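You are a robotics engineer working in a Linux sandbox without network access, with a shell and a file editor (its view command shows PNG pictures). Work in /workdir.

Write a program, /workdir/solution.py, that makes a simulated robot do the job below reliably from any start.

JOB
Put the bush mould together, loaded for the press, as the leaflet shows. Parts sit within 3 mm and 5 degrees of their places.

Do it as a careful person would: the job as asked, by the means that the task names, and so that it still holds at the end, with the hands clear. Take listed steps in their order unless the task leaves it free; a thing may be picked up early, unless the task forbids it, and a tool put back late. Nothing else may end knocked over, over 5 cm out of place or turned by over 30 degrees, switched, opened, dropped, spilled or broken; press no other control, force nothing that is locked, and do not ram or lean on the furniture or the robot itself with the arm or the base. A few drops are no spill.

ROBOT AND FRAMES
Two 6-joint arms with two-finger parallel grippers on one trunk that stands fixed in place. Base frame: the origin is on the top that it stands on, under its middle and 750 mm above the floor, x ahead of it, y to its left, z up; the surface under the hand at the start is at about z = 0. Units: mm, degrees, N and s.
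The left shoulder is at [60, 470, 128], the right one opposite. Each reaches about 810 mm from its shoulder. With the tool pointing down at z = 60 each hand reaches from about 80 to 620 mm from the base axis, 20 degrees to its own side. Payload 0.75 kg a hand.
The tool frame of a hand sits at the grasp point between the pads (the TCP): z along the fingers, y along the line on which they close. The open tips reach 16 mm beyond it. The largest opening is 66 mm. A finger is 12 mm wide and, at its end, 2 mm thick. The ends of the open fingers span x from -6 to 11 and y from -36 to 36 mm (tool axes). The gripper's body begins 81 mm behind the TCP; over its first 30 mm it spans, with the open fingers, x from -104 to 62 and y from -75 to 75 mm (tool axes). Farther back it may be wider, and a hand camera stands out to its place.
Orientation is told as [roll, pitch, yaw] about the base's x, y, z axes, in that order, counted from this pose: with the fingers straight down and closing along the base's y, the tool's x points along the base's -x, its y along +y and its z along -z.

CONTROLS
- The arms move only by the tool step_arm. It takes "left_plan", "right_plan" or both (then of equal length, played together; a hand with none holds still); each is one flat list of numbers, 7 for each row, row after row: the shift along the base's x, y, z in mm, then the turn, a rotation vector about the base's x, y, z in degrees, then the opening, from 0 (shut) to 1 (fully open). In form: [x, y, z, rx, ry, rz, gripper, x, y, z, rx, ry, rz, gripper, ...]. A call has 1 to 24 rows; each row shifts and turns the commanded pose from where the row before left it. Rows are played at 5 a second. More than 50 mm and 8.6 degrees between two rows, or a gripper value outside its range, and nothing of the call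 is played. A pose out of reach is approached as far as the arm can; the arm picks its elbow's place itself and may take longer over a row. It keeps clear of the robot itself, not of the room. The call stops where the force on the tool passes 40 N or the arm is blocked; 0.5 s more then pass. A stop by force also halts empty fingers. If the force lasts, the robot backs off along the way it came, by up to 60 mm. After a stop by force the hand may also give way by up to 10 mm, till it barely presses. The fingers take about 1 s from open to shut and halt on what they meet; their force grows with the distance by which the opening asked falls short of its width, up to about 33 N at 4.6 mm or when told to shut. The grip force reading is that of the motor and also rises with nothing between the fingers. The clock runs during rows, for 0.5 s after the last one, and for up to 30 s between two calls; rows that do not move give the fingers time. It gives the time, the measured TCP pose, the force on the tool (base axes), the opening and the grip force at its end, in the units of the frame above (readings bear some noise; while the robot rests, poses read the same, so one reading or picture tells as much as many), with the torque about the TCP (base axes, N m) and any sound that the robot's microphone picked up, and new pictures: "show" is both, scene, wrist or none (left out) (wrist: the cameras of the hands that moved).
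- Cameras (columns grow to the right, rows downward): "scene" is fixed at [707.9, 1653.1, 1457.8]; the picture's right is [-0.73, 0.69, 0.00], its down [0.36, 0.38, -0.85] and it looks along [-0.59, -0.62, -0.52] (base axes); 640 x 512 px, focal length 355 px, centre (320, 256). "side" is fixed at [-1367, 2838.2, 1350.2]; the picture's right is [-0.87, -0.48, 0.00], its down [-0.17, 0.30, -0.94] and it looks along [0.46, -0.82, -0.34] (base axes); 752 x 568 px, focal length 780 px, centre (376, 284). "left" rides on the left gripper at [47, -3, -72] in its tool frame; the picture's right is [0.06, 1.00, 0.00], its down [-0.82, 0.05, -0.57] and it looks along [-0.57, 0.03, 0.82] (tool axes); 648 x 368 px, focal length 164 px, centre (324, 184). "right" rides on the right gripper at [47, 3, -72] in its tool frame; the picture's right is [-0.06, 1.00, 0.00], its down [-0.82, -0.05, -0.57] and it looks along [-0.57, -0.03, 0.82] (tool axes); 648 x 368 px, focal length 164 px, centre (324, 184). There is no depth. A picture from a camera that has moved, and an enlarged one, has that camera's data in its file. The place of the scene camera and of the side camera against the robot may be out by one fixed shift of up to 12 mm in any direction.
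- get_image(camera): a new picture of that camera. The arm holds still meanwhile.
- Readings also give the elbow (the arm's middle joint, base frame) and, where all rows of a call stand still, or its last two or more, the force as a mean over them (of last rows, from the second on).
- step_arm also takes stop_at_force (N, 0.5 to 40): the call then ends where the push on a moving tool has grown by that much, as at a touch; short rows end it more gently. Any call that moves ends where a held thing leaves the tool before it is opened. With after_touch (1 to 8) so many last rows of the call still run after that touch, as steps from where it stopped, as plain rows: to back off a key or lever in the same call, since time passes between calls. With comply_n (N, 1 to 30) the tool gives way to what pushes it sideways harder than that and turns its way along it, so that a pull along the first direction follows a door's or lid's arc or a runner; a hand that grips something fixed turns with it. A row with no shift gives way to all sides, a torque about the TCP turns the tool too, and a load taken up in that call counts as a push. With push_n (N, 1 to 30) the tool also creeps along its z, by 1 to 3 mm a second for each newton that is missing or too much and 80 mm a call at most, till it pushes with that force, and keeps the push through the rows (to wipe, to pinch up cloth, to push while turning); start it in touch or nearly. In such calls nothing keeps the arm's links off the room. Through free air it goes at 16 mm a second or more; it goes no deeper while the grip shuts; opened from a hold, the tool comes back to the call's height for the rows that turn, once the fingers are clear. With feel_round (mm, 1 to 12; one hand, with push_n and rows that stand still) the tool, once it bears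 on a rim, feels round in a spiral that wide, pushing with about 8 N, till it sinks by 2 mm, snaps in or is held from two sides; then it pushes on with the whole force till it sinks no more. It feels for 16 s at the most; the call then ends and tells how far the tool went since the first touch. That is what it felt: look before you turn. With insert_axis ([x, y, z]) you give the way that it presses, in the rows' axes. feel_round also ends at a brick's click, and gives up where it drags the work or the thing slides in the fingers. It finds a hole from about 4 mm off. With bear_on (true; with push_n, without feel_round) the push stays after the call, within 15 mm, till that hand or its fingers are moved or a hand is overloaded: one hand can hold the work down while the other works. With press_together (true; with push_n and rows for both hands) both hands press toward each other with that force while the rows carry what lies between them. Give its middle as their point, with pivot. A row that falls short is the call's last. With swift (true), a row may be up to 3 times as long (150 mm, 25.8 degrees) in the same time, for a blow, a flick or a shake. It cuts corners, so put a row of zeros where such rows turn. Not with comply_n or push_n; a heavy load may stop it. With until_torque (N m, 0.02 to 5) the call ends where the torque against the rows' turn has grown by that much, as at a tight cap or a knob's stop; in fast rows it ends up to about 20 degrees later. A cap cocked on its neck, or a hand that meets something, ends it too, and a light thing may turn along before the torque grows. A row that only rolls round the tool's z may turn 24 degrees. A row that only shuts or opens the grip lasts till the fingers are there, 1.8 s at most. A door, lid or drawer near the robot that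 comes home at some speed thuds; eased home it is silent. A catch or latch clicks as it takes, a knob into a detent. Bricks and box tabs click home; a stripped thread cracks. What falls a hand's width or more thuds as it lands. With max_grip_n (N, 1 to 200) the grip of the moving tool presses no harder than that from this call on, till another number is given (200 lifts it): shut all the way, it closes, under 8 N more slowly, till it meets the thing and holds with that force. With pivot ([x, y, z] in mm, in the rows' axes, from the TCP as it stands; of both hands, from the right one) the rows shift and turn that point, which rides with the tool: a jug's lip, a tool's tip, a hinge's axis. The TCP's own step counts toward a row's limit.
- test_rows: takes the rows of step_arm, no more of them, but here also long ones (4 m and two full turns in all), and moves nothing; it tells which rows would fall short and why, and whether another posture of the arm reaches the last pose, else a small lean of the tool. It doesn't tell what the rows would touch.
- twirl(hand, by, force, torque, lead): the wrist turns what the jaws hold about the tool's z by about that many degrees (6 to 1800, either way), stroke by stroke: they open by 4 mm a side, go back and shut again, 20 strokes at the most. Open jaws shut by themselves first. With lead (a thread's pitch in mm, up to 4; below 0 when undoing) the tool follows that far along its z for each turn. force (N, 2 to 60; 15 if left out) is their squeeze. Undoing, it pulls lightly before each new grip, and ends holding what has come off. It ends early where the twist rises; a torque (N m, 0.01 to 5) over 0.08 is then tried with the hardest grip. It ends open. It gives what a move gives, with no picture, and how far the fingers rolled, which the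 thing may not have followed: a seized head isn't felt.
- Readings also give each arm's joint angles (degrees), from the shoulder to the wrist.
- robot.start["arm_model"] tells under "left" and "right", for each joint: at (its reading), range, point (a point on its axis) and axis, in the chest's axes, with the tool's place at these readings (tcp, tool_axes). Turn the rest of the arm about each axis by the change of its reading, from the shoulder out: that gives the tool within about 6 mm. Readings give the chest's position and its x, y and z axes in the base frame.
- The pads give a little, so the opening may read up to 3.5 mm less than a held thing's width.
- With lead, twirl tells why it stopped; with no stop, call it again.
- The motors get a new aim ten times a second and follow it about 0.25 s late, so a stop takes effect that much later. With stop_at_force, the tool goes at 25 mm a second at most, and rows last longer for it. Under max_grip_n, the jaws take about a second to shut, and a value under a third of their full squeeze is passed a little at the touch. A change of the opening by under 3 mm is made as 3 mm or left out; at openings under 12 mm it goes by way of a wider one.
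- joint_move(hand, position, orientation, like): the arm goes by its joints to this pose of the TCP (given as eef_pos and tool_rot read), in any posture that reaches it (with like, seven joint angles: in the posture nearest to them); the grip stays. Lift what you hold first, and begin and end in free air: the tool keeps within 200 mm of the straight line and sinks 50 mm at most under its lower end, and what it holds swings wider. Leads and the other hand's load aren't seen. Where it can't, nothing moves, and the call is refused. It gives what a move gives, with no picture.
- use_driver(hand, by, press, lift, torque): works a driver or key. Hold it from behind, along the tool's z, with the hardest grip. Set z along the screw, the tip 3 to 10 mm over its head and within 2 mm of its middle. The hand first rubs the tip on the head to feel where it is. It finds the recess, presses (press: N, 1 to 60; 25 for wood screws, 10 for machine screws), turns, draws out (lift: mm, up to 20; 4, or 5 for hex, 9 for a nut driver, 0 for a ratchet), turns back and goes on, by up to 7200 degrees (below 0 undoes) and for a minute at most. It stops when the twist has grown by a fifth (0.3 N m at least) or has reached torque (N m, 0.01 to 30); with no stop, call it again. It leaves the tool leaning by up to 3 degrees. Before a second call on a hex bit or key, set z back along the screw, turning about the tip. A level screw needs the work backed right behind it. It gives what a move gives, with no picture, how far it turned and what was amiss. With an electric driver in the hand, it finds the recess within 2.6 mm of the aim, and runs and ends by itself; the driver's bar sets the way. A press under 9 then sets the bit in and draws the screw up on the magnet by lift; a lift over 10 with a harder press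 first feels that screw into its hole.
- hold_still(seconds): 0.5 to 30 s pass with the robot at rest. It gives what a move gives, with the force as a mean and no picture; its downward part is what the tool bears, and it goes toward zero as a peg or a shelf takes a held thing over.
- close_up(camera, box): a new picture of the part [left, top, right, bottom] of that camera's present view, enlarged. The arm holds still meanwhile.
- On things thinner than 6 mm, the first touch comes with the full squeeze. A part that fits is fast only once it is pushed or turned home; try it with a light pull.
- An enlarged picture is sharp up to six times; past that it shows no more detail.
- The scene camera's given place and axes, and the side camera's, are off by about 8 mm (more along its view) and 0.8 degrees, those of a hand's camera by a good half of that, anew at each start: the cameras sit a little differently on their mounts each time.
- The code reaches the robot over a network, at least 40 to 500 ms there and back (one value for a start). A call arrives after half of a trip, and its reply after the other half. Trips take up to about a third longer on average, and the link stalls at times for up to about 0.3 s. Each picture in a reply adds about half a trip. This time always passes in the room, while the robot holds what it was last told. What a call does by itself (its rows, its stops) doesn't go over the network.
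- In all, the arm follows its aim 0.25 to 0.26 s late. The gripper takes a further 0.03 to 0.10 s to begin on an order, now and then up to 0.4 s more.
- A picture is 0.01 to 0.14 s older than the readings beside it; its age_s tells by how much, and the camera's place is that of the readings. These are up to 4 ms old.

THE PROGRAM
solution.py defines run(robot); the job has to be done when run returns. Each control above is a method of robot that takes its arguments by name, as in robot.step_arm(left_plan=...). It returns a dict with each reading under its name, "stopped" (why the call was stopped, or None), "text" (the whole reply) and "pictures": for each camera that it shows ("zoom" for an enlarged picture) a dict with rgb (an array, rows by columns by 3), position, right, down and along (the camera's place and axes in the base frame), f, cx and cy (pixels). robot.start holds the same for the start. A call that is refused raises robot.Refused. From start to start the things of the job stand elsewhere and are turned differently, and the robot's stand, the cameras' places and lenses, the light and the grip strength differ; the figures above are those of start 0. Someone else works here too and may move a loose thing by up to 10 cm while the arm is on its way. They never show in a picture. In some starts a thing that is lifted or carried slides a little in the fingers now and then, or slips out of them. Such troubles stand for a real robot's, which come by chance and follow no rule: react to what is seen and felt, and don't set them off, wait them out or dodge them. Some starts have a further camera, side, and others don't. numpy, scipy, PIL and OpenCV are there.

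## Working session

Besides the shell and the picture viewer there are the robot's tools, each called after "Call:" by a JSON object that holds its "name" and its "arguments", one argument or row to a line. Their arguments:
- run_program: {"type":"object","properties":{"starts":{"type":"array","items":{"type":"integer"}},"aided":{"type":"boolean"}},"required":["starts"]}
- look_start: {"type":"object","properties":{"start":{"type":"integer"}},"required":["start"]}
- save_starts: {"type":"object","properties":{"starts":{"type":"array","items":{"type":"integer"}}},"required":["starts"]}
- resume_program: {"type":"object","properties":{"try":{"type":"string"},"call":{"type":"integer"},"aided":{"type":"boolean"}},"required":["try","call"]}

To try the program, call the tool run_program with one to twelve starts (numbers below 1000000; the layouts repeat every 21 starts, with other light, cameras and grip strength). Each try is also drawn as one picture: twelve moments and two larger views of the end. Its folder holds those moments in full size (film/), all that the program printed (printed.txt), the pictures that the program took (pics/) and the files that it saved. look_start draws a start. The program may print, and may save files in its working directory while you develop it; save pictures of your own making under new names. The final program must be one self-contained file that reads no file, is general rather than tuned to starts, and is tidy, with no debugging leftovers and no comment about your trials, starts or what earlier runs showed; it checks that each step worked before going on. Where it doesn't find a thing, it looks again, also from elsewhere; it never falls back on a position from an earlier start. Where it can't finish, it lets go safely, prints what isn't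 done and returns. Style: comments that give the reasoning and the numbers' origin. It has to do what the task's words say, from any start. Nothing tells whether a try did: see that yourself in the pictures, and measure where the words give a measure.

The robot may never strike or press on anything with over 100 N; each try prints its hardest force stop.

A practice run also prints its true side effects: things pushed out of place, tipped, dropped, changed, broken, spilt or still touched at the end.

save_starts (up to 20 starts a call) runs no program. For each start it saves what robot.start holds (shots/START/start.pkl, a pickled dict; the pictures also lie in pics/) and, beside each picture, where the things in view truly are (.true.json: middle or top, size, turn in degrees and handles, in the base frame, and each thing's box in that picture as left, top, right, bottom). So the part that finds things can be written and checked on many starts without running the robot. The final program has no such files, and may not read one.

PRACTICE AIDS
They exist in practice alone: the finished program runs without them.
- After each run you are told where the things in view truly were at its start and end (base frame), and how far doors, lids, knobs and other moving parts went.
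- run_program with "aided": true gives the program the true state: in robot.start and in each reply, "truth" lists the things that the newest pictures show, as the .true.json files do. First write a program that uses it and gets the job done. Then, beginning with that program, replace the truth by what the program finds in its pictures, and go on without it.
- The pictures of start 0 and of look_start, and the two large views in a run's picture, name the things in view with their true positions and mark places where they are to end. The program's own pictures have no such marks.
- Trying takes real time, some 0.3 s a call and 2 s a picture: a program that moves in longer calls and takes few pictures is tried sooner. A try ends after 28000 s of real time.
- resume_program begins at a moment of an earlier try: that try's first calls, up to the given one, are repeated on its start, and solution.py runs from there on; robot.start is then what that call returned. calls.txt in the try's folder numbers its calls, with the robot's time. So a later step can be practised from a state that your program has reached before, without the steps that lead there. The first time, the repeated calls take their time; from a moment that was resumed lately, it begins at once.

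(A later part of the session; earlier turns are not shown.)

View /tmp/v.png

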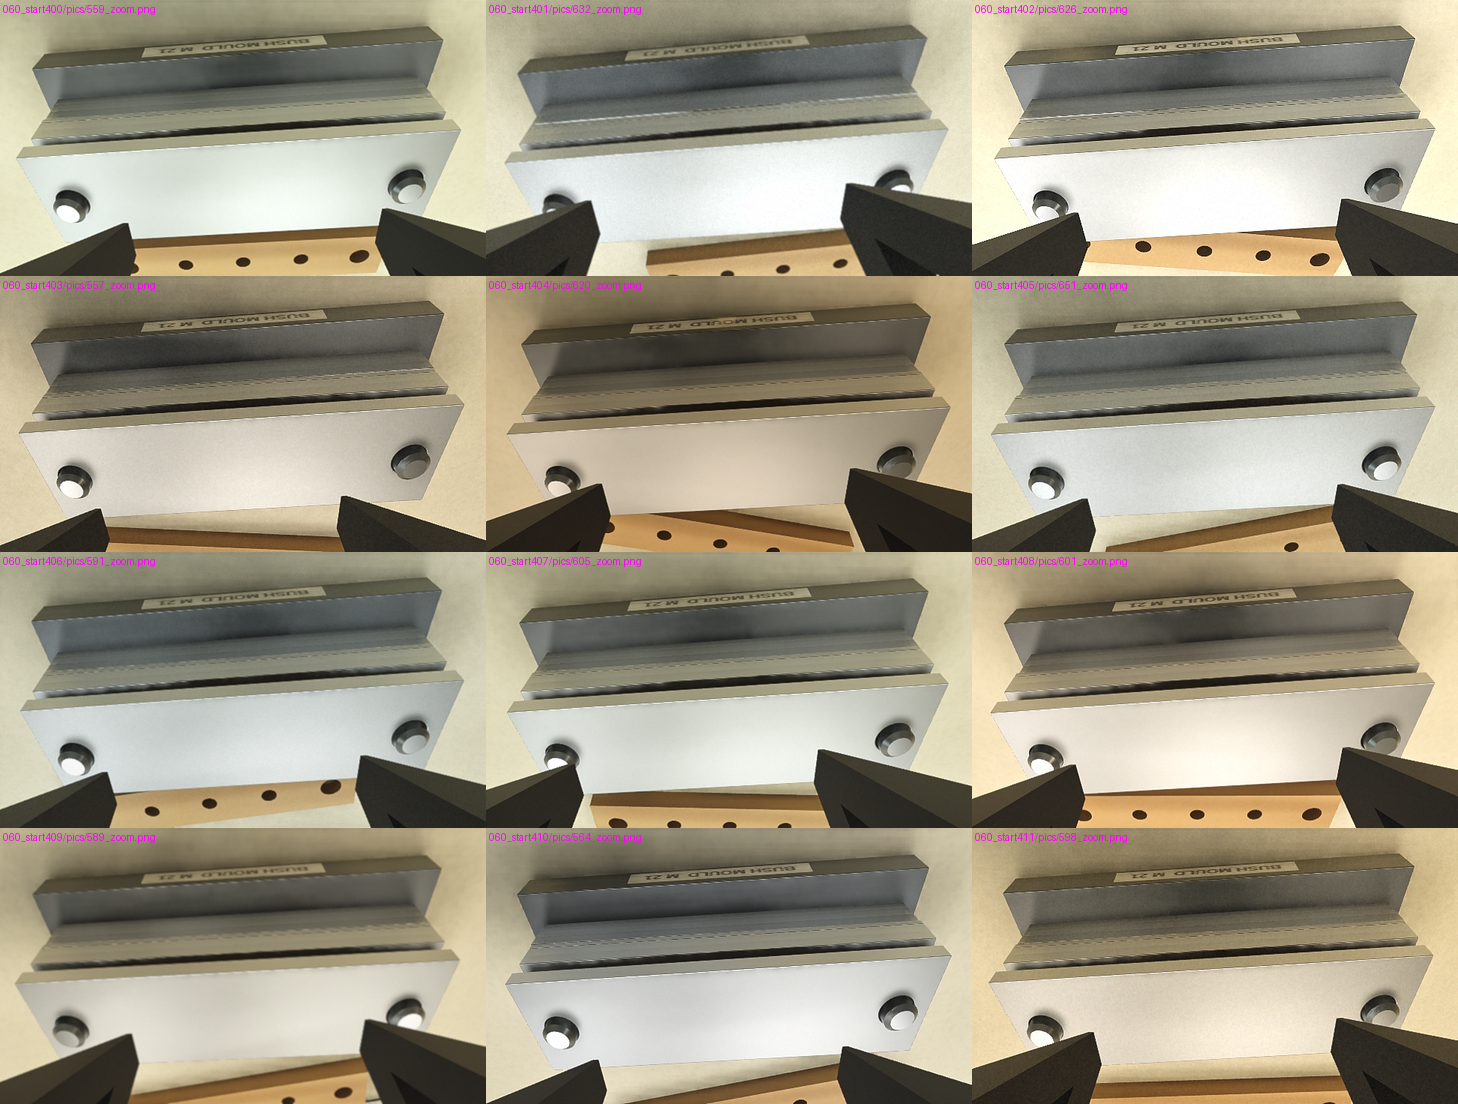

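Call:
{"name": "run_program", "arguments": {
  "starts": [412,413,414,415,416,417,418,419,420,421,422,423]
}}

```text
start 412: the program ran to its end; ended at 917 s after 513 calls; force stops 0; side effects: none; picture: runs/061_start412/film.png
truly, at the start (base frame, mm): mould base middle [250.0, 16.0, 12.0], turned -93.0 degrees; guide pin middle [365.0, 124.0, 50.0], turned -90.0 degrees; guide pin middle [365.0, -84.0, 50.0], turned -90.0 degrees; core pin middle [289.0, -127.0, 20.0], turned -14.0 degrees; inner tube middle [80.0, 5.0, 12.0], turned -97.0 degrees; outer shell middle [95.0, -57.0, 12.0], turned -35.0 degrees; core pin middle [169.0, 16.0, 20.0], turned 134.0 degrees; inner tube middle [369.0, 176.0, 12.0], turned -98.0 degrees; outer shell middle [110.0, 321.0, 12.0], turned 152.0 degrees; core pin middle [419.0, 27.0, 20.0], turned 174.0 degrees; inner tube middle [303.0, 334.0, 12.0], turned -56.0 degrees; outer shell middle [378.0, 352.0, 12.0], turned 26.0 degrees; cavity plate middle [65.0, -241.0, 12.0], turned 155.0 degrees; pot plate middle [260.0, -276.0, 10.0], turned -80.0 degrees; rubber charge middle [289.0, 277.0, 6.0], turned -36.0 degrees; rubber charge middle [85.0, 189.0, 6.0], turned -44.0 degrees
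truly, at the end (base frame, mm): mould base middle [250.0, 16.0, 12.0], turned -93.0 degrees; guide pin middle [254.0, 101.0, 51.0], turned -106.0 degrees; guide pin middle [245.0, -71.0, 51.0], turned -89.0 degrees; core pin middle [253.0, 63.0, 27.0], turned 10.0 degrees; outer shell middle [250.0, 15.0, 36.0], turned -19.0 degrees; core pin middle [250.0, 16.0, 27.0], turned 145.0 degrees; inner tube middle [250.0, 16.0, 36.0], turned -79.0 degrees; outer shell middle [252.0, 63.0, 36.0], turned 77.0 degrees; core pin middle [248.0, -31.0, 27.0], turned 124.0 degrees; inner tube middle [248.0, -31.0, 36.0], turned -117.0 degrees; outer shell middle [248.0, -31.0, 36.0], turned -48.0 degrees; cavity plate middle [250.0, 15.0, 36.0], turned 87.0 degrees; pot plate middle [250.0, 15.0, 58.0], turned -93.0 degrees; rubber charge middle [249.0, -14.0, 58.0], turned -93.0 degrees; rubber charge middle [252.0, 44.0, 58.0], turned -93.0 degrees; plunger plate middle [249.0, 14.0, 76.0], turned -93.0 degrees
The mould is together and loaded.

start 413: the program ran to its end; ended at 1111 s after 541 calls; force stops 0; side effects: none; picture: runs/061_start413/film.png
truly, at the start (base frame, mm): mould base middle [240.0, 20.0, 12.0], turned -90.0 degrees; guide pin middle [365.0, 124.0, 50.0], turned -90.0 degrees; guide pin middle [365.0, -84.0, 50.0], turned -90.0 degrees; core pin middle [107.0, -9.0, 20.0], turned 73.0 degrees; inner tube middle [421.0, 38.0, 12.0], turned -56.0 degrees; outer shell middle [209.0, 335.0, 12.0], turned 154.0 degrees; core pin middle [312.0, 95.0, 20.0], turned -136.0 degrees; inner tube middle [424.0, 137.0, 12.0], turned 84.0 degrees; outer shell middle [404.0, 342.0, 12.0], turned -168.0 degrees; core pin middle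 [100.0, -122.0, 20.0], turned -149.0 degrees; inner tube middle [148.0, 148.0, 12.0], turned -162.0 degrees; outer shell middle [205.0, 255.0, 12.0], turned 159.0 degrees; cavity plate middle [193.0, -230.0, 12.0], turned -88.0 degrees; pot plate middle [296.0, -226.0, 10.0], turned -83.0 degrees; rubber charge middle [97.0, 295.0, 6.0], turned -156.0 degrees; rubber charge middle [283.0, 252.0, 6.0], turned 24.0 degrees
truly, at the end (base frame, mm): mould base middle [240.0, 20.0, 12.0], turned -90.0 degrees; guide pin middle [240.0, 106.0, 51.0], turned -96.0 degrees; guide pin middle [240.0, -66.0, 51.0], turned -77.0 degrees; inner tube middle [240.0, 67.0, 36.0], turned 18.0 degrees; outer shell middle [240.0, -28.0, 36.0], turned 106.0 degrees; core pin middle [240.0, -27.0, 27.0], turned -78.0 degrees; inner tube middle [240.0, 20.0, 36.0], turned 175.0 degrees; outer shell middle [240.0, 66.0, 36.0], turned 133.0 degrees; inner tube middle [240.0, -27.0, 36.0], turned -170.0 degrees; outer shell middle [240.0, 20.0, 36.0], turned 149.0 degrees; cavity plate middle [240.0, 19.0, 36.0], turned -90.0 degrees; pot plate middle [240.0, 20.0, 58.0], turned -90.0 degrees; rubber charge middle [241.0, 48.0, 58.0], turned 90.0 degrees; rubber charge middle [239.0, -9.0, 58.0], turned -90.0 degrees; plunger plate middle [240.0, 19.0, 75.0], turned -90.0 degrees; set button middle [251.0, 407.0, 6.0], turned -80.0 degrees
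The mould is together and loaded.

start 414: the program ran to its end; ended at 1010 s after 609 calls; force stops 0; side effects: none; picture: runs/061_start414/film.png
truly, at the start (base frame, mm): mould base middle [249.0, 9.0, 12.0], turned -86.0 degrees; guide pin middle [365.0, 124.0, 50.0], turned -90.0 degrees; guide pin middle [365.0, -84.0, 50.0], turned -90.0 degrees; core pin middle [331.0, 41.0, 20.0], turned 37.0 degrees; inner tube middle [287.0, 187.0, 12.0], turned -94.0 degrees; outer shell middle [226.0, 237.0, 12.0], turned -107.0 degrees; core pin middle [454.0, -304.0, 20.0], turned 125.0 degrees; inner tube middle [346.0, 257.0, 12.0], turned 110.0 degrees; outer shell middle [230.0, 329.0, 12.0], turned -43.0 degrees; core pin middle [429.0, -70.0, 20.0], turned -102.0 degrees; inner tube middle [239.0, 154.0, 12.0], turned -92.0 degrees; outer shell middle [124.0, 236.0, 12.0], turned 59.0 degrees; cavity plate middle [63.0, -217.0, 12.0], turned -86.0 degrees; pot plate middle [228.0, -241.0, 10.0], turned -113.0 degrees; rubber charge middle [95.0, 25.0, 6.0], turned 38.0 degrees; rubber charge middle [130.0, 95.0, 6.0], turned 40.0 degrees
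truly, at the end (base frame, mm): mould base middle [249.0, 9.0, 12.0], turned -86.0 degrees; guide pin middle [244.0, 95.0, 51.0], turned -96.0 degrees; guide pin middle [254.0, -77.0, 51.0], turned -75.0 degrees; core pin middle [252.0, -38.0, 27.0], turned 12.0 degrees; inner tube middle [246.0, 56.0, 36.0], turned -118.0 degrees; outer shell middle [252.0, -38.0, 36.0], turned -142.0 degrees; inner tube middle [252.0, -38.0, 36.0], turned 60.0 degrees; outer shell middle [249.0, 9.0, 36.0], turned -80.0 degrees; core pin middle [246.0, 56.0, 27.0], turned -53.0 degrees; inner tube middle [250.0, 9.0, 36.0], turned -76.0 degrees; outer shell middle [246.0, 56.0, 36.0], turned 47.0 degrees; cavity plate middle [249.0, 9.0, 36.0], turned -86.0 degrees; pot plate middle [249.0, 8.0, 58.0], turned -86.0 degrees; rubber charge middle [246.0, 38.0, 58.0], turned 93.0 degrees; rubber charge middle [250.0, -20.0, 58.0], turned 93.0 degrees; plunger plate middle [249.0, 8.0, 75.0], turned -87.0 degrees
Trying again: the rubber charge isn't where it was.
The mould is together and loaded.

start 415: the program ran to its end; ended at 1174 s after 534 calls; force stops 0; side effects: none; picture: runs/061_start415/film.png
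truly, at the start (base frame, mm): mould base middle [305.0, -27.0, 12.0], turned -84.0 degrees; guide pin middle [415.0, 74.0, 50.0], turned -90.0 degrees; guide pin middle [415.0, -134.0, 50.0], turned -90.0 degrees; core pin middle [106.0, -45.0, 20.0], turned 160.0 degrees; inner tube middle [37.0, 71.0, 12.0], turned 42.0 degrees; outer shell middle [256.0, 170.0, 12.0], turned 106.0 degrees; core pin middle [363.0, -170.0, 20.0], turned 0.0 degrees; inner tube middle [219.0, -32.0, 12.0], turned -142.0 degrees; outer shell middle [174.0, 26.0, 12.0], turned 145.0 degrees; core pin middle [322.0, 148.0, 20.0], turned -74.0 degrees; inner tube middle [482.0, 316.0, 12.0], turned -179.0 degrees; outer shell middle [313.0, 269.0, 12.0], turned 78.0 degrees; cavity plate middle [99.0, -223.0, 12.0], turned 3.0 degrees; pot plate middle [296.0, -309.0, 10.0], turned -102.0 degrees; rubber charge middle [434.0, 234.0, 6.0], turned -102.0 degrees; rubber charge middle [153.0, 322.0, 6.0], turned -89.0 degrees
truly, at the end (base frame, mm): mould base middle [305.0, -27.0, 12.0], turned -84.0 degrees; guide pin middle [297.0, 58.0, 51.0], turned -107.0 degrees; guide pin middle [314.0, -113.0, 51.0], turned -82.0 degrees; outer shell middle [301.0, 19.0, 36.0], turned 89.0 degrees; core pin middle [306.0, -28.0, 27.0], turned 17.0 degrees; inner tube middle [310.0, -74.0, 36.0], turned -135.0 degrees; outer shell middle [310.0, -74.0, 36.0], turned 156.0 degrees; core pin middle [310.0, -74.0, 27.0], turned -115.0 degrees; inner tube middle [306.0, -28.0, 36.0], turned 127.0 degrees; outer shell middle [305.0, -28.0, 36.0], turned 50.0 degrees; cavity plate middle [305.0, -27.0, 36.0], turned 96.0 degrees; pot plate middle [305.0, -27.0, 58.0], turned -84.0 degrees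; rubber charge middle [309.0, -55.0, 58.0], turned -84.0 degrees; rubber charge middle [303.0, 3.0, 58.0], turned -84.0 degrees; plunger plate middle [305.0, -28.0, 75.0], turned -84.0 degrees; set button middle [235.0, 357.0, 6.0], turned -40.0 degrees
The mould is together and loaded.

start 416: the program ran to its end; ended at 1084 s after 569 calls; force stops 0; side effects: none; picture: runs/061_start416/film.png
truly, at the start (base frame, mm): mould base middle [272.0, -2.0, 12.0], turned -93.0 degrees; guide pin middle [425.0, 82.0, 50.0], turned -89.0 degrees; guide pin middle [429.0, -126.0, 50.0], turned -89.0 degrees; core pin middle [211.0, -141.0, 20.0], turned -35.0 degrees; inner tube middle [302.0, 295.0, 12.0], turned 56.0 degrees; outer shell middle [144.0, 219.0, 12.0], turned 142.0 degrees; core pin middle [476.0, 24.0, 20.0], turned 98.0 degrees; inner tube middle [466.0, 291.0, 12.0], turned 53.0 degrees; outer shell middle [381.0, 339.0, 12.0], turned 105.0 degrees; core pin middle [366.0, 15.0, 20.0], turned -23.0 degrees; inner tube middle [321.0, 201.0, 12.0], turned -83.0 degrees; outer shell middle [107.0, 314.0, 12.0], turned -65.0 degrees; cavity plate middle [92.0, -208.0, 12.0], turned -88.0 degrees; pot plate middle [328.0, -308.0, 10.0], turned -79.0 degrees; rubber charge middle [161.0, 96.0, 6.0], turned 128.0 degrees; rubber charge middle [418.0, 163.0, 6.0], turned 138.0 degrees
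truly, at the end (base frame, mm): mould base middle [272.0, -2.0, 12.0], turned -93.0 degrees; guide pin middle [277.0, 83.0, 51.0], turned -104.0 degrees; guide pin middle [266.0, -89.0, 51.0], turned -60.0 degrees; core pin middle [272.0, -2.0, 27.0], turned -38.0 degrees; inner tube middle [272.0, -2.0, 36.0], turned 22.0 degrees; outer shell middle [272.0, -3.0, 36.0], turned 157.0 degrees; core pin middle [275.0, 45.0, 27.0], turned -144.0 degrees; inner tube middle [275.0, 45.0, 36.0], turned -24.0 degrees; outer shell middle [269.0, -50.0, 36.0], turned 25.0 degrees; core pin middle [269.0, -49.0, 27.0], turned -71.0 degrees; inner tube middle [269.0, -49.0, 36.0], turned 48.0 degrees; cavity plate middle [272.0, -3.0, 36.0], turned -93.0 degrees; pot plate middle [271.0, -3.0, 58.0], turned -93.0 degrees; rubber charge middle [270.0, -30.0, 58.0], turned 87.0 degrees; rubber charge middle [274.0, 25.0, 58.0], turned -94.0 degrees; plunger plate middle [272.0, -4.0, 75.0], turned -94.0 degrees
Trying again: the rubber charge isn't where it was.
The mould is together and loaded.

start 417: the program ran to its end; ended at 906 s after 514 calls; force stops 0; side effects: none; picture: runs/061_start417/film.png
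truly, at the start (base frame, mm): mould base middle [310.0, -5.0, 12.0], turned -88.0 degrees; guide pin middle [406.0, 77.0, 50.0], turned -80.0 degrees; guide pin middle [441.0, -128.0, 50.0], turned -80.0 degrees; core pin middle [428.0, 256.0, 20.0], turned -6.0 degrees; inner tube middle [280.0, 242.0, 12.0], turned 132.0 degrees; outer shell middle [197.0, -104.0, 12.0], turned -167.0 degrees; core pin middle [478.0, 161.0, 20.0], turned -158.0 degrees; inner tube middle [317.0, 138.0, 12.0], turned -72.0 degrees; outer shell middle [370.0, 146.0, 12.0], turned -105.0 degrees; core pin middle [231.0, 61.0, 20.0], turned -146.0 degrees; inner tube middle [376.0, 288.0, 12.0], turned -146.0 degrees; outer shell middle [208.0, 217.0, 12.0], turned 12.0 degrees; cavity plate middle [140.0, -288.0, 12.0], turned -157.0 degrees; pot plate middle [319.0, -282.0, 10.0], turned -103.0 degrees; rubber charge middle [154.0, -2.0, 6.0], turned 156.0 degrees; rubber charge middle [135.0, 109.0, 6.0], turned 16.0 degrees
truly, at the end (base frame, mm): mould base middle [310.0, -5.0, 12.0], turned -88.0 degrees; guide pin middle [307.0, 81.0, 51.0], turned -91.0 degrees; guide pin middle [313.0, -91.0, 51.0], turned -60.0 degrees; core pin middle [310.0, -5.0, 27.0], turned -32.0 degrees; inner tube middle [310.0, -5.0, 36.0], turned 114.0 degrees; outer shell middle [312.0, -52.0, 36.0], turned -152.0 degrees; core pin middle [309.0, 42.0, 27.0], turned 100.0 degrees; inner tube middle [309.0, 42.0, 36.0], turned 100.0 degrees; outer shell middle [309.0, 42.0, 36.0], turned -105.0 degrees; core pin middle [312.0, -52.0, 27.0], turned 53.0 degrees; inner tube middle [312.0, -52.0, 36.0], turned 157.0 degrees; outer shell middle [310.0, -4.0, 36.0], turned 20.0 degrees; cavity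 plate middle [310.0, -5.0, 36.0], turned -88.0 degrees; pot plate middle [310.0, -6.0, 58.0], turned -88.0 degrees; rubber charge middle [311.0, -33.0, 58.0], turned -88.0 degrees; rubber charge middle [309.0, 23.0, 58.0], turned 92.0 degrees
The mould is together and loaded.

start 418: the program ran to its end; ended at 1141 s after 611 calls; force stops 0; side effects: none; picture: runs/061_start418/film.png
truly, at the start (base frame, mm): mould base middle [271.0, -75.0, 12.0], turned -86.0 degrees; guide pin middle [365.0, 24.0, 50.0], turned -90.0 degrees; guide pin middle [365.0, -184.0, 50.0], turned -90.0 degrees; core pin middle [190.0, 247.0, 20.0], turned -93.0 degrees; inner tube middle [132.0, 143.0, 12.0], turned -2.0 degrees; outer shell middle [13.0, 193.0, 12.0], turned 166.0 degrees; core pin middle [128.0, 36.0, 20.0], turned -65.0 degrees; inner tube middle [168.0, -54.0, 12.0], turned 158.0 degrees; outer shell middle [387.0, 275.0, 12.0], turned -14.0 degrees; core pin middle [417.0, -194.0, 20.0], turned 148.0 degrees; inner tube middle [177.0, 128.0, 12.0], turned 85.0 degrees; outer shell middle [97.0, 90.0, 12.0], turned 150.0 degrees; cavity plate middle [44.0, -221.0, 12.0], turned -118.0 degrees; pot plate middle [272.0, -372.0, 10.0], turned -92.0 degrees; rubber charge middle [353.0, 100.0, 6.0], turned -130.0 degrees; rubber charge middle [486.0, 163.0, 6.0], turned -179.0 degrees
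truly, at the end (base frame, mm): mould base middle [271.0, -75.0, 12.0], turned -86.0 degrees; guide pin middle [265.0, 12.0, 51.0], turned -110.0 degrees; guide pin middle [277.0, -160.0, 51.0], turned -78.0 degrees; core pin middle [268.0, -28.0, 27.0], turned -119.0 degrees; inner tube middle [271.0, -75.0, 36.0], turned 10.0 degrees; outer shell middle [271.0, -74.0, 36.0], turned -166.0 degrees; core pin middle [274.0, -122.0, 27.0], turned -48.0 degrees; inner tube middle [274.0, -121.0, 36.0], turned 177.0 degrees; outer shell middle [267.0, -27.0, 36.0], turned -71.0 degrees; core pin middle [271.0, -75.0, 27.0], turned 172.0 degrees; inner tube middle [267.0, -28.0, 36.0], turned 76.0 degrees; outer shell middle [275.0, -121.0, 36.0], turned 158.0 degrees; cavity plate middle [271.0, -74.0, 36.0], turned -86.0 degrees; pot plate middle [271.0, -74.0, 58.0], turned -86.0 degrees; rubber charge middle [273.0, -103.0, 58.0], turned -86.0 degrees; rubber charge middle [269.0, -45.0, 58.0], turned 95.0 degrees
Trying again: the inner tube isn't where it was.
The rubber charge came to rest 9 mm above its place; aiming again.
Trying again: the right arm was stopped: stopped in row 8 (right hand): the held thing left the tool; the commanded pose is now the measured one.
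Trying again: the fingers stand 0.0 mm apart, so they don't hold the plunger plate.
The mould is together and loaded.

start 419: the program ran to its end; ended at 1117 s after 581 calls; force stops 0; side effects: none; picture: runs/061_start419/film.png
truly, at the start (base frame, mm): mould base middle [310.0, -57.0, 12.0], turned -90.0 degrees; guide pin middle [415.0, 74.0, 50.0], turned -90.0 degrees; guide pin middle [415.0, -134.0, 50.0], turned -90.0 degrees; core pin middle [299.0, 103.0, 20.0], turned -149.0 degrees; inner tube middle [411.0, 176.0, 12.0], turned -157.0 degrees; outer shell middle [193.0, -126.0, 12.0], turned -41.0 degrees; core pin middle [342.0, 123.0, 20.0], turned -57.0 degrees; outer shell middle [245.0, 184.0, 12.0], turned -14.0 degrees; core pin middle [437.0, -194.0, 20.0], turned 142.0 degrees; inner tube middle [412.0, 234.0, 12.0], turned -90.0 degrees; outer shell middle [302.0, 257.0, 12.0], turned -179.0 degrees; cavity plate middle [154.0, -278.0, 12.0], turned 2.0 degrees; pot plate middle [355.0, -304.0, 10.0], turned -86.0 degrees; rubber charge middle [157.0, -26.0, 6.0], turned 145.0 degrees; rubber charge middle [397.0, 345.0, 6.0], turned -106.0 degrees; plunger plate middle [451.0, -333.0, 11.0], turned 88.0 degrees
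truly, at the end (base frame, mm): mould base middle [310.0, -57.0, 12.0], turned -90.0 degrees; guide pin middle [309.0, 29.0, 51.0], turned -100.0 degrees; guide pin middle [310.0, -143.0, 51.0], turned -94.0 degrees; core pin middle [309.0, -10.0, 27.0], turned -12.0 degrees; inner tube middle [310.0, -104.0, 36.0], turned 150.0 degrees; outer shell middle [310.0, -104.0, 36.0], turned -27.0 degrees; core pin middle [310.0, -104.0, 27.0], turned -73.0 degrees; outer shell middle [310.0, -10.0, 36.0], turned -45.0 degrees; outer shell middle [310.0, -57.0, 36.0], turned 155.0 degrees; cavity plate middle [310.0, -57.0, 36.0], turned 90.0 degrees; pot plate middle [309.0, -57.0, 58.0], turned -90.0 degrees; rubber charge middle [310.0, -86.0, 58.0], turned 90.0 degrees; rubber charge middle [309.0, -28.0, 58.0], turned -89.0 degrees; plunger plate middle [309.0, -57.0, 75.0], turned 90.0 degrees; set button middle [235.0, 357.0, 6.0], turned -40.0 degrees; set button middle [235.0, 421.0, 6.0], turned -65.0 degrees
Trying again: the outer shell isn't where it was.
Trying again: a pose is out of the left arm's reach.
The mould is together and loaded.

start 420: the program ran to its end; ended at 1101 s after 596 calls; force stops 0; side effects: none; picture: runs/061_start420/film.png
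truly, at the start (base frame, mm): mould base middle [268.0, -50.0, 12.0], turned -80.0 degrees; guide pin middle [410.0, 88.0, 50.0], turned -94.0 degrees; guide pin middle [396.0, -119.0, 50.0], turned -94.0 degrees; core pin middle [470.0, -133.0, 20.0], turned -92.0 degrees; inner tube middle [340.0, 299.0, 12.0], turned -71.0 degrees; outer shell middle [485.0, 271.0, 12.0], turned -179.0 degrees; core pin middle [460.0, -8.0, 20.0], turned 69.0 degrees; inner tube middle [297.0, 267.0, 12.0], turned -11.0 degrees; outer shell middle [276.0, 205.0, 12.0], turned 104.0 degrees; core pin middle [139.0, -224.0, 20.0], turned 111.0 degrees; inner tube middle [245.0, 309.0, 12.0], turned 106.0 degrees; outer shell middle [151.0, 333.0, 12.0], turned 77.0 degrees; cavity plate middle [136.0, -80.0, 12.0], turned -77.0 degrees; pot plate middle [337.0, -285.0, 10.0], turned -90.0 degrees; rubber charge middle [354.0, 251.0, 6.0], turned 177.0 degrees; rubber charge middle [366.0, 162.0, 6.0], turned -98.0 degrees
truly, at the end (base frame, mm): mould base middle [268.0, -50.0, 12.0], turned -80.0 degrees; guide pin middle [252.0, 35.0, 51.0], turned -113.0 degrees; guide pin middle [283.0, -135.0, 51.0], turned -83.0 degrees; inner tube middle [259.0, -3.0, 36.0], turned -93.0 degrees; outer shell middle [268.0, -50.0, 36.0], turned 143.0 degrees; core pin middle [259.0, -4.0, 27.0], turned 109.0 degrees; inner tube middle [268.0, -49.0, 36.0], turned -64.0 degrees; outer shell middle [276.0, -96.0, 36.0], turned 88.0 degrees; inner tube middle [276.0, -96.0, 36.0], turned 70.0 degrees; outer shell middle [260.0, -3.0, 36.0], turned 27.0 degrees; cavity plate middle [268.0, -50.0, 36.0], turned -80.0 degrees; pot plate middle [268.0, -50.0, 58.0], turned -79.0 degrees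; rubber charge middle [273.0, -79.0, 58.0], turned 100.0 degrees; rubber charge middle [263.0, -22.0, 58.0], turned -79.0 degrees; plunger plate middle [268.0, -50.0, 75.0], turned 101.0 degrees; set button middle [235.0, 357.0, 6.0], turned -40.0 degrees
Trying again: the rubber charge isn't where it was.
The plunger plate came to rest 14 mm above its place; aiming again.
The mould is together and loaded.

start 421: the program ran to its end; ended at 903 s after 509 calls; force stops 0; side effects: none; picture: runs/061_start421/film.png
truly, at the start (base frame, mm): mould base middle [290.0, -30.0, 12.0], turned -90.0 degrees; guide pin middle [415.0, 74.0, 50.0], turned -90.0 degrees; guide pin middle [415.0, -134.0, 50.0], turned -90.0 degrees; core pin middle [149.0, 221.0, 20.0], turned 40.0 degrees; inner tube middle [392.0, 156.0, 12.0], turned -160.0 degrees; outer shell middle [333.0, 135.0, 12.0], turned 89.0 degrees; core pin middle [259.0, 166.0, 20.0], turned 63.0 degrees; inner tube middle [209.0, 244.0, 12.0], turned 16.0 degrees; outer shell middle [375.0, 248.0, 12.0], turned 104.0 degrees; core pin middle [363.0, -17.0, 20.0], turned -93.0 degrees; inner tube middle [157.0, 131.0, 12.0], turned -51.0 degrees; outer shell middle [440.0, 340.0, 12.0], turned -17.0 degrees; cavity plate middle [90.0, -205.0, 12.0], turned 119.0 degrees; pot plate middle [341.0, -302.0, 10.0], turned -99.0 degrees; rubber charge middle [126.0, 22.0, 6.0], turned 176.0 degrees; rubber charge middle [459.0, 226.0, 6.0], turned -43.0 degrees
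truly, at the end (base frame, mm): mould base middle [290.0, -30.0, 12.0], turned -90.0 degrees; guide pin middle [289.0, 56.0, 51.0], turned -101.0 degrees; guide pin middle [289.0, -116.0, 51.0], turned -72.0 degrees; core pin middle [290.0, -30.0, 27.0], turned 52.0 degrees; inner tube middle [290.0, -29.0, 36.0], turned -174.0 degrees; outer shell middle [290.0, 17.0, 36.0], turned 79.0 degrees; core pin middle [290.0, 17.0, 27.0], turned 32.0 degrees; inner tube middle [290.0, 18.0, 36.0], turned -14.0 degrees; outer shell middle [289.0, -30.0, 36.0], turned -30.0 degrees; core pin middle [290.0, -77.0, 27.0], turned 118.0 degrees; inner tube middle [290.0, -77.0, 36.0], turned -66.0 degrees; outer shell middle [289.0, -77.0, 36.0], turned -79.0 degrees; cavity plate middle [289.0, -30.0, 36.0], turned 90.0 degrees; pot plate middle [289.0, -31.0, 58.0], turned -90.0 degrees; rubber charge middle [289.0, -59.0, 58.0], turned -90.0 degrees; rubber charge middle [289.0, -1.0, 58.0], turned -90.0 degrees
The mould is together and loaded.

start 422: the program ran to its end; ended at 1790 s after 870 calls; force stops 0; side effects: none; picture: runs/061_start422/film.png
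truly, at the start (base frame, mm): mould base middle [297.0, -41.0, 12.0], turned -95.0 degrees; guide pin middle [440.0, 102.0, 50.0], turned -91.0 degrees; guide pin middle [436.0, -106.0, 50.0], turned -91.0 degrees; core pin middle [243.0, 169.0, 20.0], turned 121.0 degrees; inner tube middle [165.0, 200.0, 12.0], turned 11.0 degrees; outer shell middle [150.0, -29.0, 12.0], turned 110.0 degrees; core pin middle [218.0, -17.0, 20.0], turned 61.0 degrees; inner tube middle [172.0, 315.0, 12.0], turned 89.0 degrees; outer shell middle [59.0, 184.0, 12.0], turned -143.0 degrees; core pin middle [424.0, -160.0, 20.0], turned 92.0 degrees; inner tube middle [207.0, 81.0, 12.0], turned 15.0 degrees; outer shell middle [439.0, 193.0, 12.0], turned 89.0 degrees; cavity plate middle [171.0, -194.0, 12.0], turned -79.0 degrees; pot plate middle [327.0, -310.0, 10.0], turned -113.0 degrees; rubber charge middle [506.0, 193.0, 6.0], turned -140.0 degrees; rubber charge middle [303.0, 176.0, 6.0], turned -97.0 degrees
truly, at the end (base frame, mm): mould base middle [297.0, -41.0, 12.0], turned -95.0 degrees; guide pin middle [305.0, 45.0, 51.0], turned -136.0 degrees; guide pin middle [290.0, -126.0, 51.0], turned -78.0 degrees; core pin middle [297.0, -41.0, 27.0], turned -116.0 degrees; inner tube middle [165.0, 200.0, 12.0], turned 11.0 degrees; outer shell middle [150.0, -29.0, 12.0], turned 110.0 degrees; core pin middle [185.0, -61.0, 6.0], turned -144.0 degrees; inner tube middle [172.0, 315.0, 12.0], turned 89.0 degrees; outer shell middle [59.0, 184.0, 12.0], turned -143.0 degrees; core pin middle [293.0, -88.0, 27.0], turned 135.0 degrees; inner tube middle [207.0, 81.0, 12.0], turned 15.0 degrees; outer shell middle [439.0, 193.0, 12.0], turned 89.0 degrees; cavity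 plate middle [171.0, -194.0, 12.0], turned -79.0 degrees; pot plate middle [327.0, -310.0, 10.0], turned -113.0 degrees; rubber charge middle [506.0, 193.0, 6.0], turned -140.0 degrees; rubber charge middle [303.0, 176.0, 6.0], turned -97.0 degrees
The guide pin came to rest 4 mm above its place; aiming again.
Trying again: the left arm was stopped: stopped in row 5 (left hand): the held thing left the tool; the commanded pose is now the measured one.
Trying again: the fingers stand 0.0 mm apart, so they don't hold the guide pin.
Trying again: the right arm was stopped: stopped in row 6 (right hand): the held thing left the tool; the commanded pose is now the measured one.
Trying again: the fingers stand 0.0 mm apart, so they don't hold the core pin.
Trying again: neither arm can bring the core pin to its place.
Trying again: neither arm can bring the core pin to its place.
Trying again: neither arm can bring the core pin to its place.
Trying again: neither arm can bring the core pin to its place.
Trying again: neither arm can bring the core pin to its place.
Trying again: neither arm can bring the core pin to its place.
Trying again: neither arm can bring the core pin to its place.
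Trying again: neither arm can bring the core pin to its place.
Trying again: neither arm can bring the core pin to its place.
Trying again: neither arm can bring the core pin to its place.
Trying again: neither arm can bring the core pin to its place.
Trying again: neither arm can bring the core pin to its place.
Trying again: neither arm can bring the core pin to its place.
Stopping, as neither arm can bring the core pin to its place. Not in the mould: core pin, inner tube, inner tube, inner tube, cavity plate, outer shell, outer shell, outer shell, pot plate, rubber charge, rubber charge, plunger plate.

start 423: the program ran to its end; ended at 1180 s after 625 calls; force stops 0; side effects: none; picture: runs/061_start423/film.png
truly, at the start (base frame, mm): mould base middle [307.0, -39.0, 12.0], turned -80.0 degrees; guide pin middle [415.0, 74.0, 50.0], turned -90.0 degrees; guide pin middle [415.0, -134.0, 50.0], turned -90.0 degrees; core pin middle [278.0, 242.0, 20.0], turned -14.0 degrees; inner tube middle [395.0, 128.0, 12.0], turned 54.0 degrees; outer shell middle [324.0, 161.0, 12.0], turned 5.0 degrees; core pin middle [280.0, 150.0, 20.0], turned -66.0 degrees; inner tube middle [389.0, 200.0, 12.0], turned 102.0 degrees; outer shell middle [141.0, 4.0, 12.0], turned -147.0 degrees; core pin middle [80.0, -8.0, 20.0], turned -7.0 degrees; inner tube middle [470.0, 18.0, 12.0], turned 174.0 degrees; outer shell middle [193.0, 147.0, 12.0], turned 12.0 degrees; cavity plate middle [130.0, -224.0, 12.0], turned -175.0 degrees; pot plate middle [338.0, -404.0, 10.0], turned 88.0 degrees; rubber charge middle [347.0, 287.0, 6.0], turned 108.0 degrees; rubber charge middle [185.0, 77.0, 6.0], turned 50.0 degrees
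truly, at the end (base frame, mm): 
Trying again: the inner tube isn't where it was.
Trying again: the left arm was stopped: stopped in row 7 (left hand): the held thing left the tool; the commanded pose is now the measured one.
Trying again: the fingers stand 0.0 mm apart, so they don't hold the inner tube.
The mould is together and loaded.
```

```bash
cd /workdir; ls runs/061_start422 runs/061_start422/film; ls runs/061_start422/pics | grep png | tail -40; cat runs/061_start423/printed.txt; tail -5 runs/061_start423/calls.txt
```

```text
runs/061_start422:
calls.txt
film
film.png
pics
printed.txt
solution.py

runs/061_start422/film:
00_0s.png
01_43s.png
02_91s.png
03_161s.png
04_232s.png
05_343s.png
06_503s.png
07_746s.png
08_1136s.png
09_1334s.png
10_1591s.png
11_1790s.png
861_zoom.png
862_zoom.png
864_zoom.png
865_zoom.png
867_zoom.png
868_zoom.png
870_zoom.png
871_zoom.png
873_zoom.png
874_zoom.png
878_zoom.png
879_zoom.png
881_zoom.png
882_zoom.png
884_zoom.png
885_zoom.png
887_zoom.png
888_zoom.png
890_zoom.png
891_zoom.png
893_zoom.png
894_zoom.png
896_zoom.png
897_zoom.png
899_zoom.png
900_zoom.png
902_zoom.png
903_zoom.png
905_zoom.png
906_zoom.png
909_zoom.png
910_zoom.png
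912_zoom.png
913_zoom.png
915_zoom.png
916_zoom.png
918_zoom.png
919_zoom.png
921_zoom.png
922_zoom.png
Trying again: the inner tube isn't where it was.
Trying again: the left arm was stopped: stopped in row 7 (left hand): the held thing left the tool; the commanded pose is now the measured one.
Trying again: the fingers stand 0.0 mm apart, so they don't hold the inner tube.
The mould is together and loaded.
621 1171.4 s step_arm
622 1171.6 s close_up
623 1176.1 s step_arm
624 1177.8 s step_arm
625 1179.6 s step_arm
```

View /workdir/runs/061_start422/film.png

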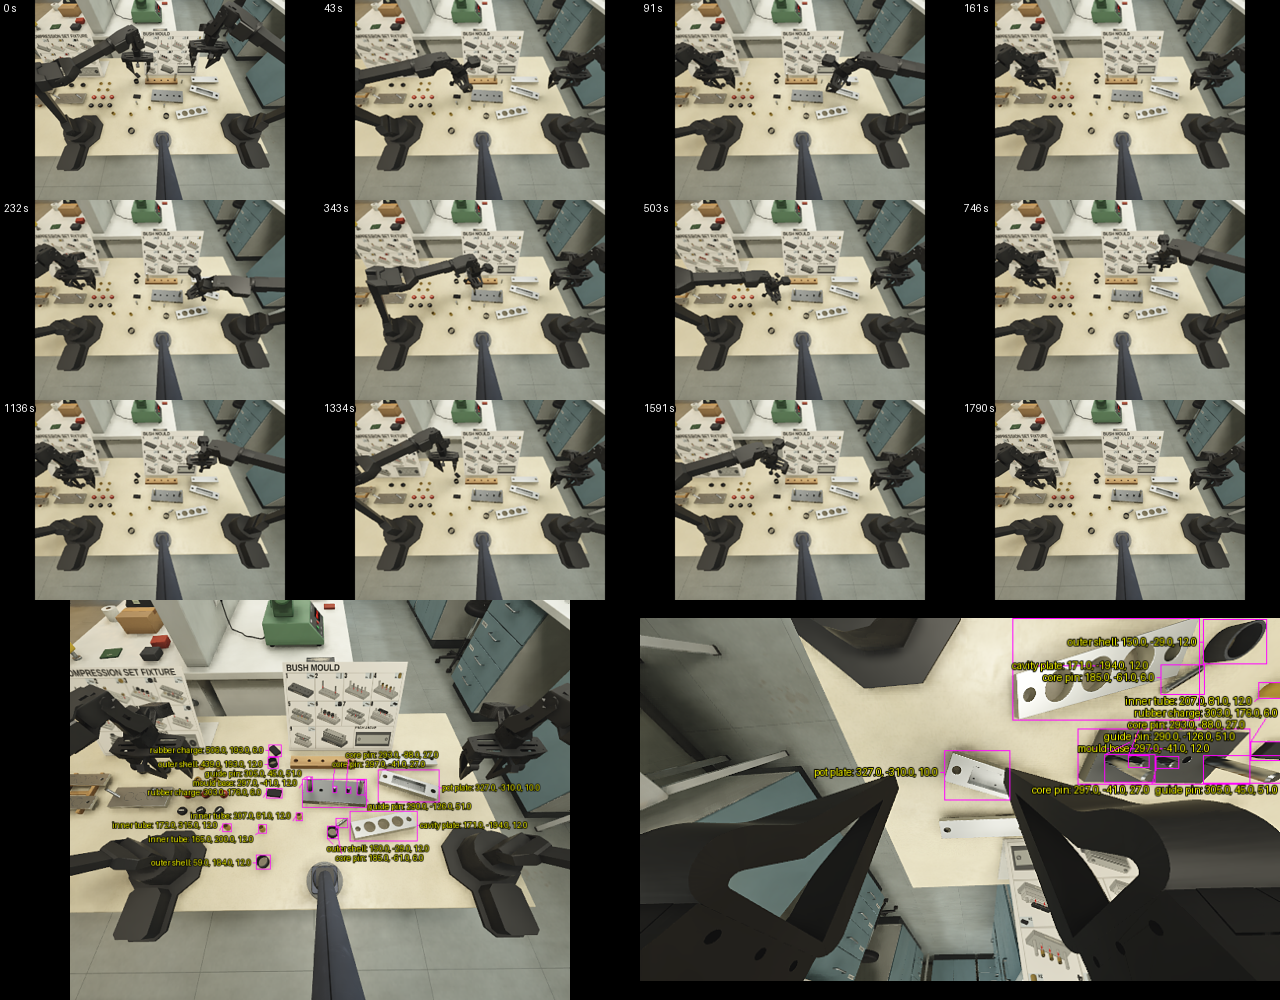

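View /workdir/runs/061_start423/film.png

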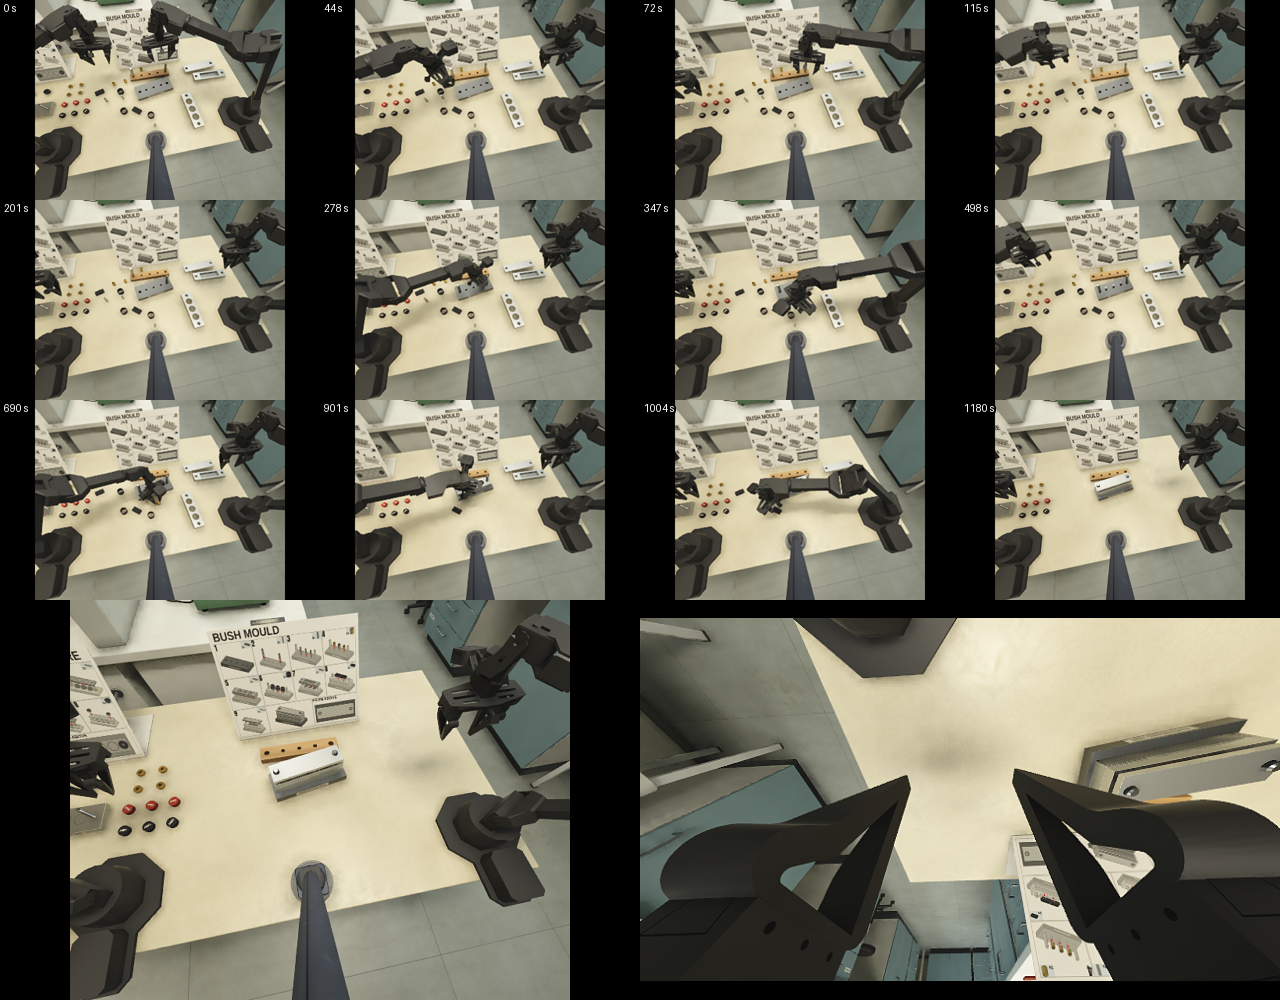

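```bash
cd /workdir; ls src tools dev | head -120; cat build.sh resume.sh; cat src/15_parts.py
```

```text
dev:
_all.py
an1.py
an10.py
an11.py
an12.py
an13.py
an14.py
an15.py
an16.py
an17.py
an18.py
an19.py
an2.py
an20.py
an21.py
an22.py
an23.py
an24.py
an25.py
an26.py
an27.py
an28.py
an29.py
an3.py
an30.py
an31.py
an4.py
an5.py
an6.py
an7.py
an8.py
an9.py
cal_008_start0.pkl
cal_008_start2.pkl
cal_010_start12.pkl
cal_010_start5.pkl
cal_010_start7.pkl
cal_016_start0.pkl
calls.py
exp_head.py
fin.py
final_028.py
final_036.py
final_050.py
final_060.py
fit0.py
lag.py
lib0.py
offline.py
picview.py
plun.py
probe.py
probe_stack.py
probe_top.py
rec.py
replay.py
show.py
src_028
src_036
src_050
src_060
st.py
stock_008_start0.pkl
stock_008_start2.pkl
stock_010_start12.pkl
stock_010_start5.pkl
stock_010_start7.pkl
t1.py
t2.py
t20.py
t21.py
t22.py
t23.py
t24.py
t25.py
t26.py
t27.py
t28.py
t3.py
t30.py
t31.py
t32.py
t33.py
t34.py
t35.py
t36.py
t37.py
t38.py
t39.py
t4.py
t40.py
t41.py
t42.py
t43.py
t44.py
t4b.py
t4c.py
t4d.py
t5.py
t6.py
t7.py
tail_collect.py
tail_drag.py
tail_empty.py
tail_guard.py
tail_job.py
tail_leaf.py
tail_move.py
tail_noise.py
tail_noise2.py
tail_resume.py
tail_stop.py
tilt.py
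trace.py
x_cock.py
x_drop.py
x_empty.py
x_lean.py
x_redo.py
#!/bin/bash
# build.sh            -> final solution ; build.sh TAIL -> dev build
cd /workdir
if [ -z "$1" ]; then cat src/[0-9]*.py > solution.py; else cat src/[0-9]*.py dev/rec.py dev/trace.py dev/tail_$1.py > solution.py; fi
python3 -m py_compile solution.py && rm -rf __pycache__ && wc -l solution.py
#!/bin/bash
# resume.sh RUN:CALL ... : dev build that goes on from whichever saved state fits robot.start (else runs from the start)
cd /workdir
(cat src/[0-9]*.py dev/rec.py dev/trace.py $EXTRA; echo "_run = run"; echo "STATES = ["
for x in "$@"; do echo "'$(base64 -w0 runs/${x%%:*}/states/$(printf %04d ${x##*:}).pkl)',"; done; echo "]"; cat dev/tail_resume.py) > solution.py
python3 -m py_compile solution.py && rm -rf __pycache__ && wc -l solution.py
# ---------------------------------------------------------------- the kit
# Sizes are those of the kit's parts, measured in enlarged pictures to about 0.2 mm.

class Kind:
    """A sort of thing. Its frame is at its middle, z up as it sits in the mould.

    `bite` is how far down from its top the fingertips take it; `weight` is in N; `gripped` is
    the shape of a soft thing between the fingers.
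    """

    def __init__(self, name, shape, bite=0.0, weight=0.0, colour=None, is_round=False, gripped=None):
        self.name, self.shape, self.bite, self.weight = name, shape, bite, weight
        self.colour, self.is_round, self.gripped = colour, is_round, gripped or shape
        self.length, self.width, self.height = np.ptp(shape.corners(), axis=0)
        self.rest = flat(0, 0, -shape.corners()[:, 2].min())


class Body:
    def __init__(self, kind, T):
        self.kind, self.shape, self.T = kind, kind.shape, T


GUIDE_X, CORE_X, CHARGE_X = (86, -86), (47, 0, -47), (28.5, -28.5)
HOLE_DEPTH, POT_DEPTH, POT = 16.5, 16.0, (119.5, 37.2)


def holes(xs, diameter):
    return [(x, diameter) for x in xs]


def pot_plate_shape():
    shape, (x, y) = plate_shape(204, 56, -10, 10, holes(GUIDE_X, 17.4)), np.array(POT) / 2
    rim = np.array([(x, y, 10), (x, -y, 10), (-x, -y, 10), (-x, y, 10)])
    for i in range(4):
        shape.line(rim[i - 1], rim[i], UP, UP)
    shape.solids = [cuboid((-102, 102), (-28, 28), (-10, 10 - POT_DEPTH))]
    for side in (1, -1):
        shape.solids += [cuboid((side * x, side * 102), (-28, 28), (-10, 10)),
                         cuboid((-x, x), (side * y, side * 28), (-10, 10))]
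    return shape


def plunger_plate_shape():
    shape = plate_shape(204, 56, 1, 11, holes(GUIDE_X, 17.4))
    shape.solids.append(cuboid((-59, 59), (-18, 18), (-11, 1)))
    return shape


def leaflet_shape():
    """An A3 sheet with a printed frame, leaning back on a prop; x points away from the reader."""
    shape, rise, front = Shape(4.0), unit(np.array([135.0, 0, 265])), (-0.89, 0, 0.45)
    for margin in (0, 8.5):
        ends = [margin * rise + (0, side * (210 - margin), 0) for side in (1, -1)]
        shape.line(*ends, front, front)
        for end in ends:
            shape.line(end, end + 250 * rise, front, front)
    shape.solids.append(Solid([(x, y, z) for x, z in ((-3, 0), (132, 265), (193, 0)) for y in (-213, 213)]))
    return shape


def solid_shape(*solids):
    shape = Shape(0)
    shape.solids = list(solids)
    return shape


BASE = Kind("mould base", plate_shape(220, 90, -12, 12, holes(GUIDE_X, 16.9) + holes(CORE_X, 12.9)))
GUIDE_PIN = Kind("guide pin", Turned(16, 87, 2.5), 20, 1.3, is_round=True)
CORE_PIN = Kind("core pin", Turned(12, 40.5, 1.5), 16, is_round=True)
TUBE = Kind("inner tube", Turned(19, 24, 0.65, 12.6), 14, colour="brass", is_round=True)
SHELL = Kind("outer shell", Turned(36, 24, 0.85, 30.3), 9, colour="black", is_round=True)
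CAVITY_PLATE = Kind("cavity plate", plate_shape(204, 56, -12, 12, holes(GUIDE_X, 17.4) + holes(CORE_X, 37.4)), 18, 4.9)
POT_PLATE = Kind("pot plate", pot_plate_shape(), 16, 4.4)
PLUNGER_PLATE = Kind("plunger plate", plunger_plate_shape(), 14, 4.4)
CHARGE = Kind("rubber charge", slab_shape((52, 29, 12), 2), 6.5, colour="black", gripped=slab_shape((52, 28.35, 12), 2))
LEAFLET = Kind("leaflet", leaflet_shape())
BLOCK = Kind("pin block", plate_shape(250, 48, -10, 10, []))
BLOCK_PLACES = [flat(x, 0, -4 + GUIDE_PIN.height / 2) for x in (104, -104)]
MAST = Kind("mast", solid_shape(post((0, 0, 49), (0, 52, 49)), post((0, 50, 43), (0, 118, 34)),
                                post((0, 100, 24), (-150, 620, 24))))
# With the margin that the robot's own guard keeps round it, as test_rows tells it.
ARM_FOOT = Kind("arm's foot", solid_shape(post((0, 0, 112), (0, 110, 112), (0, 145, 100), (0, 185, 76), (0, 205, 40))))
```

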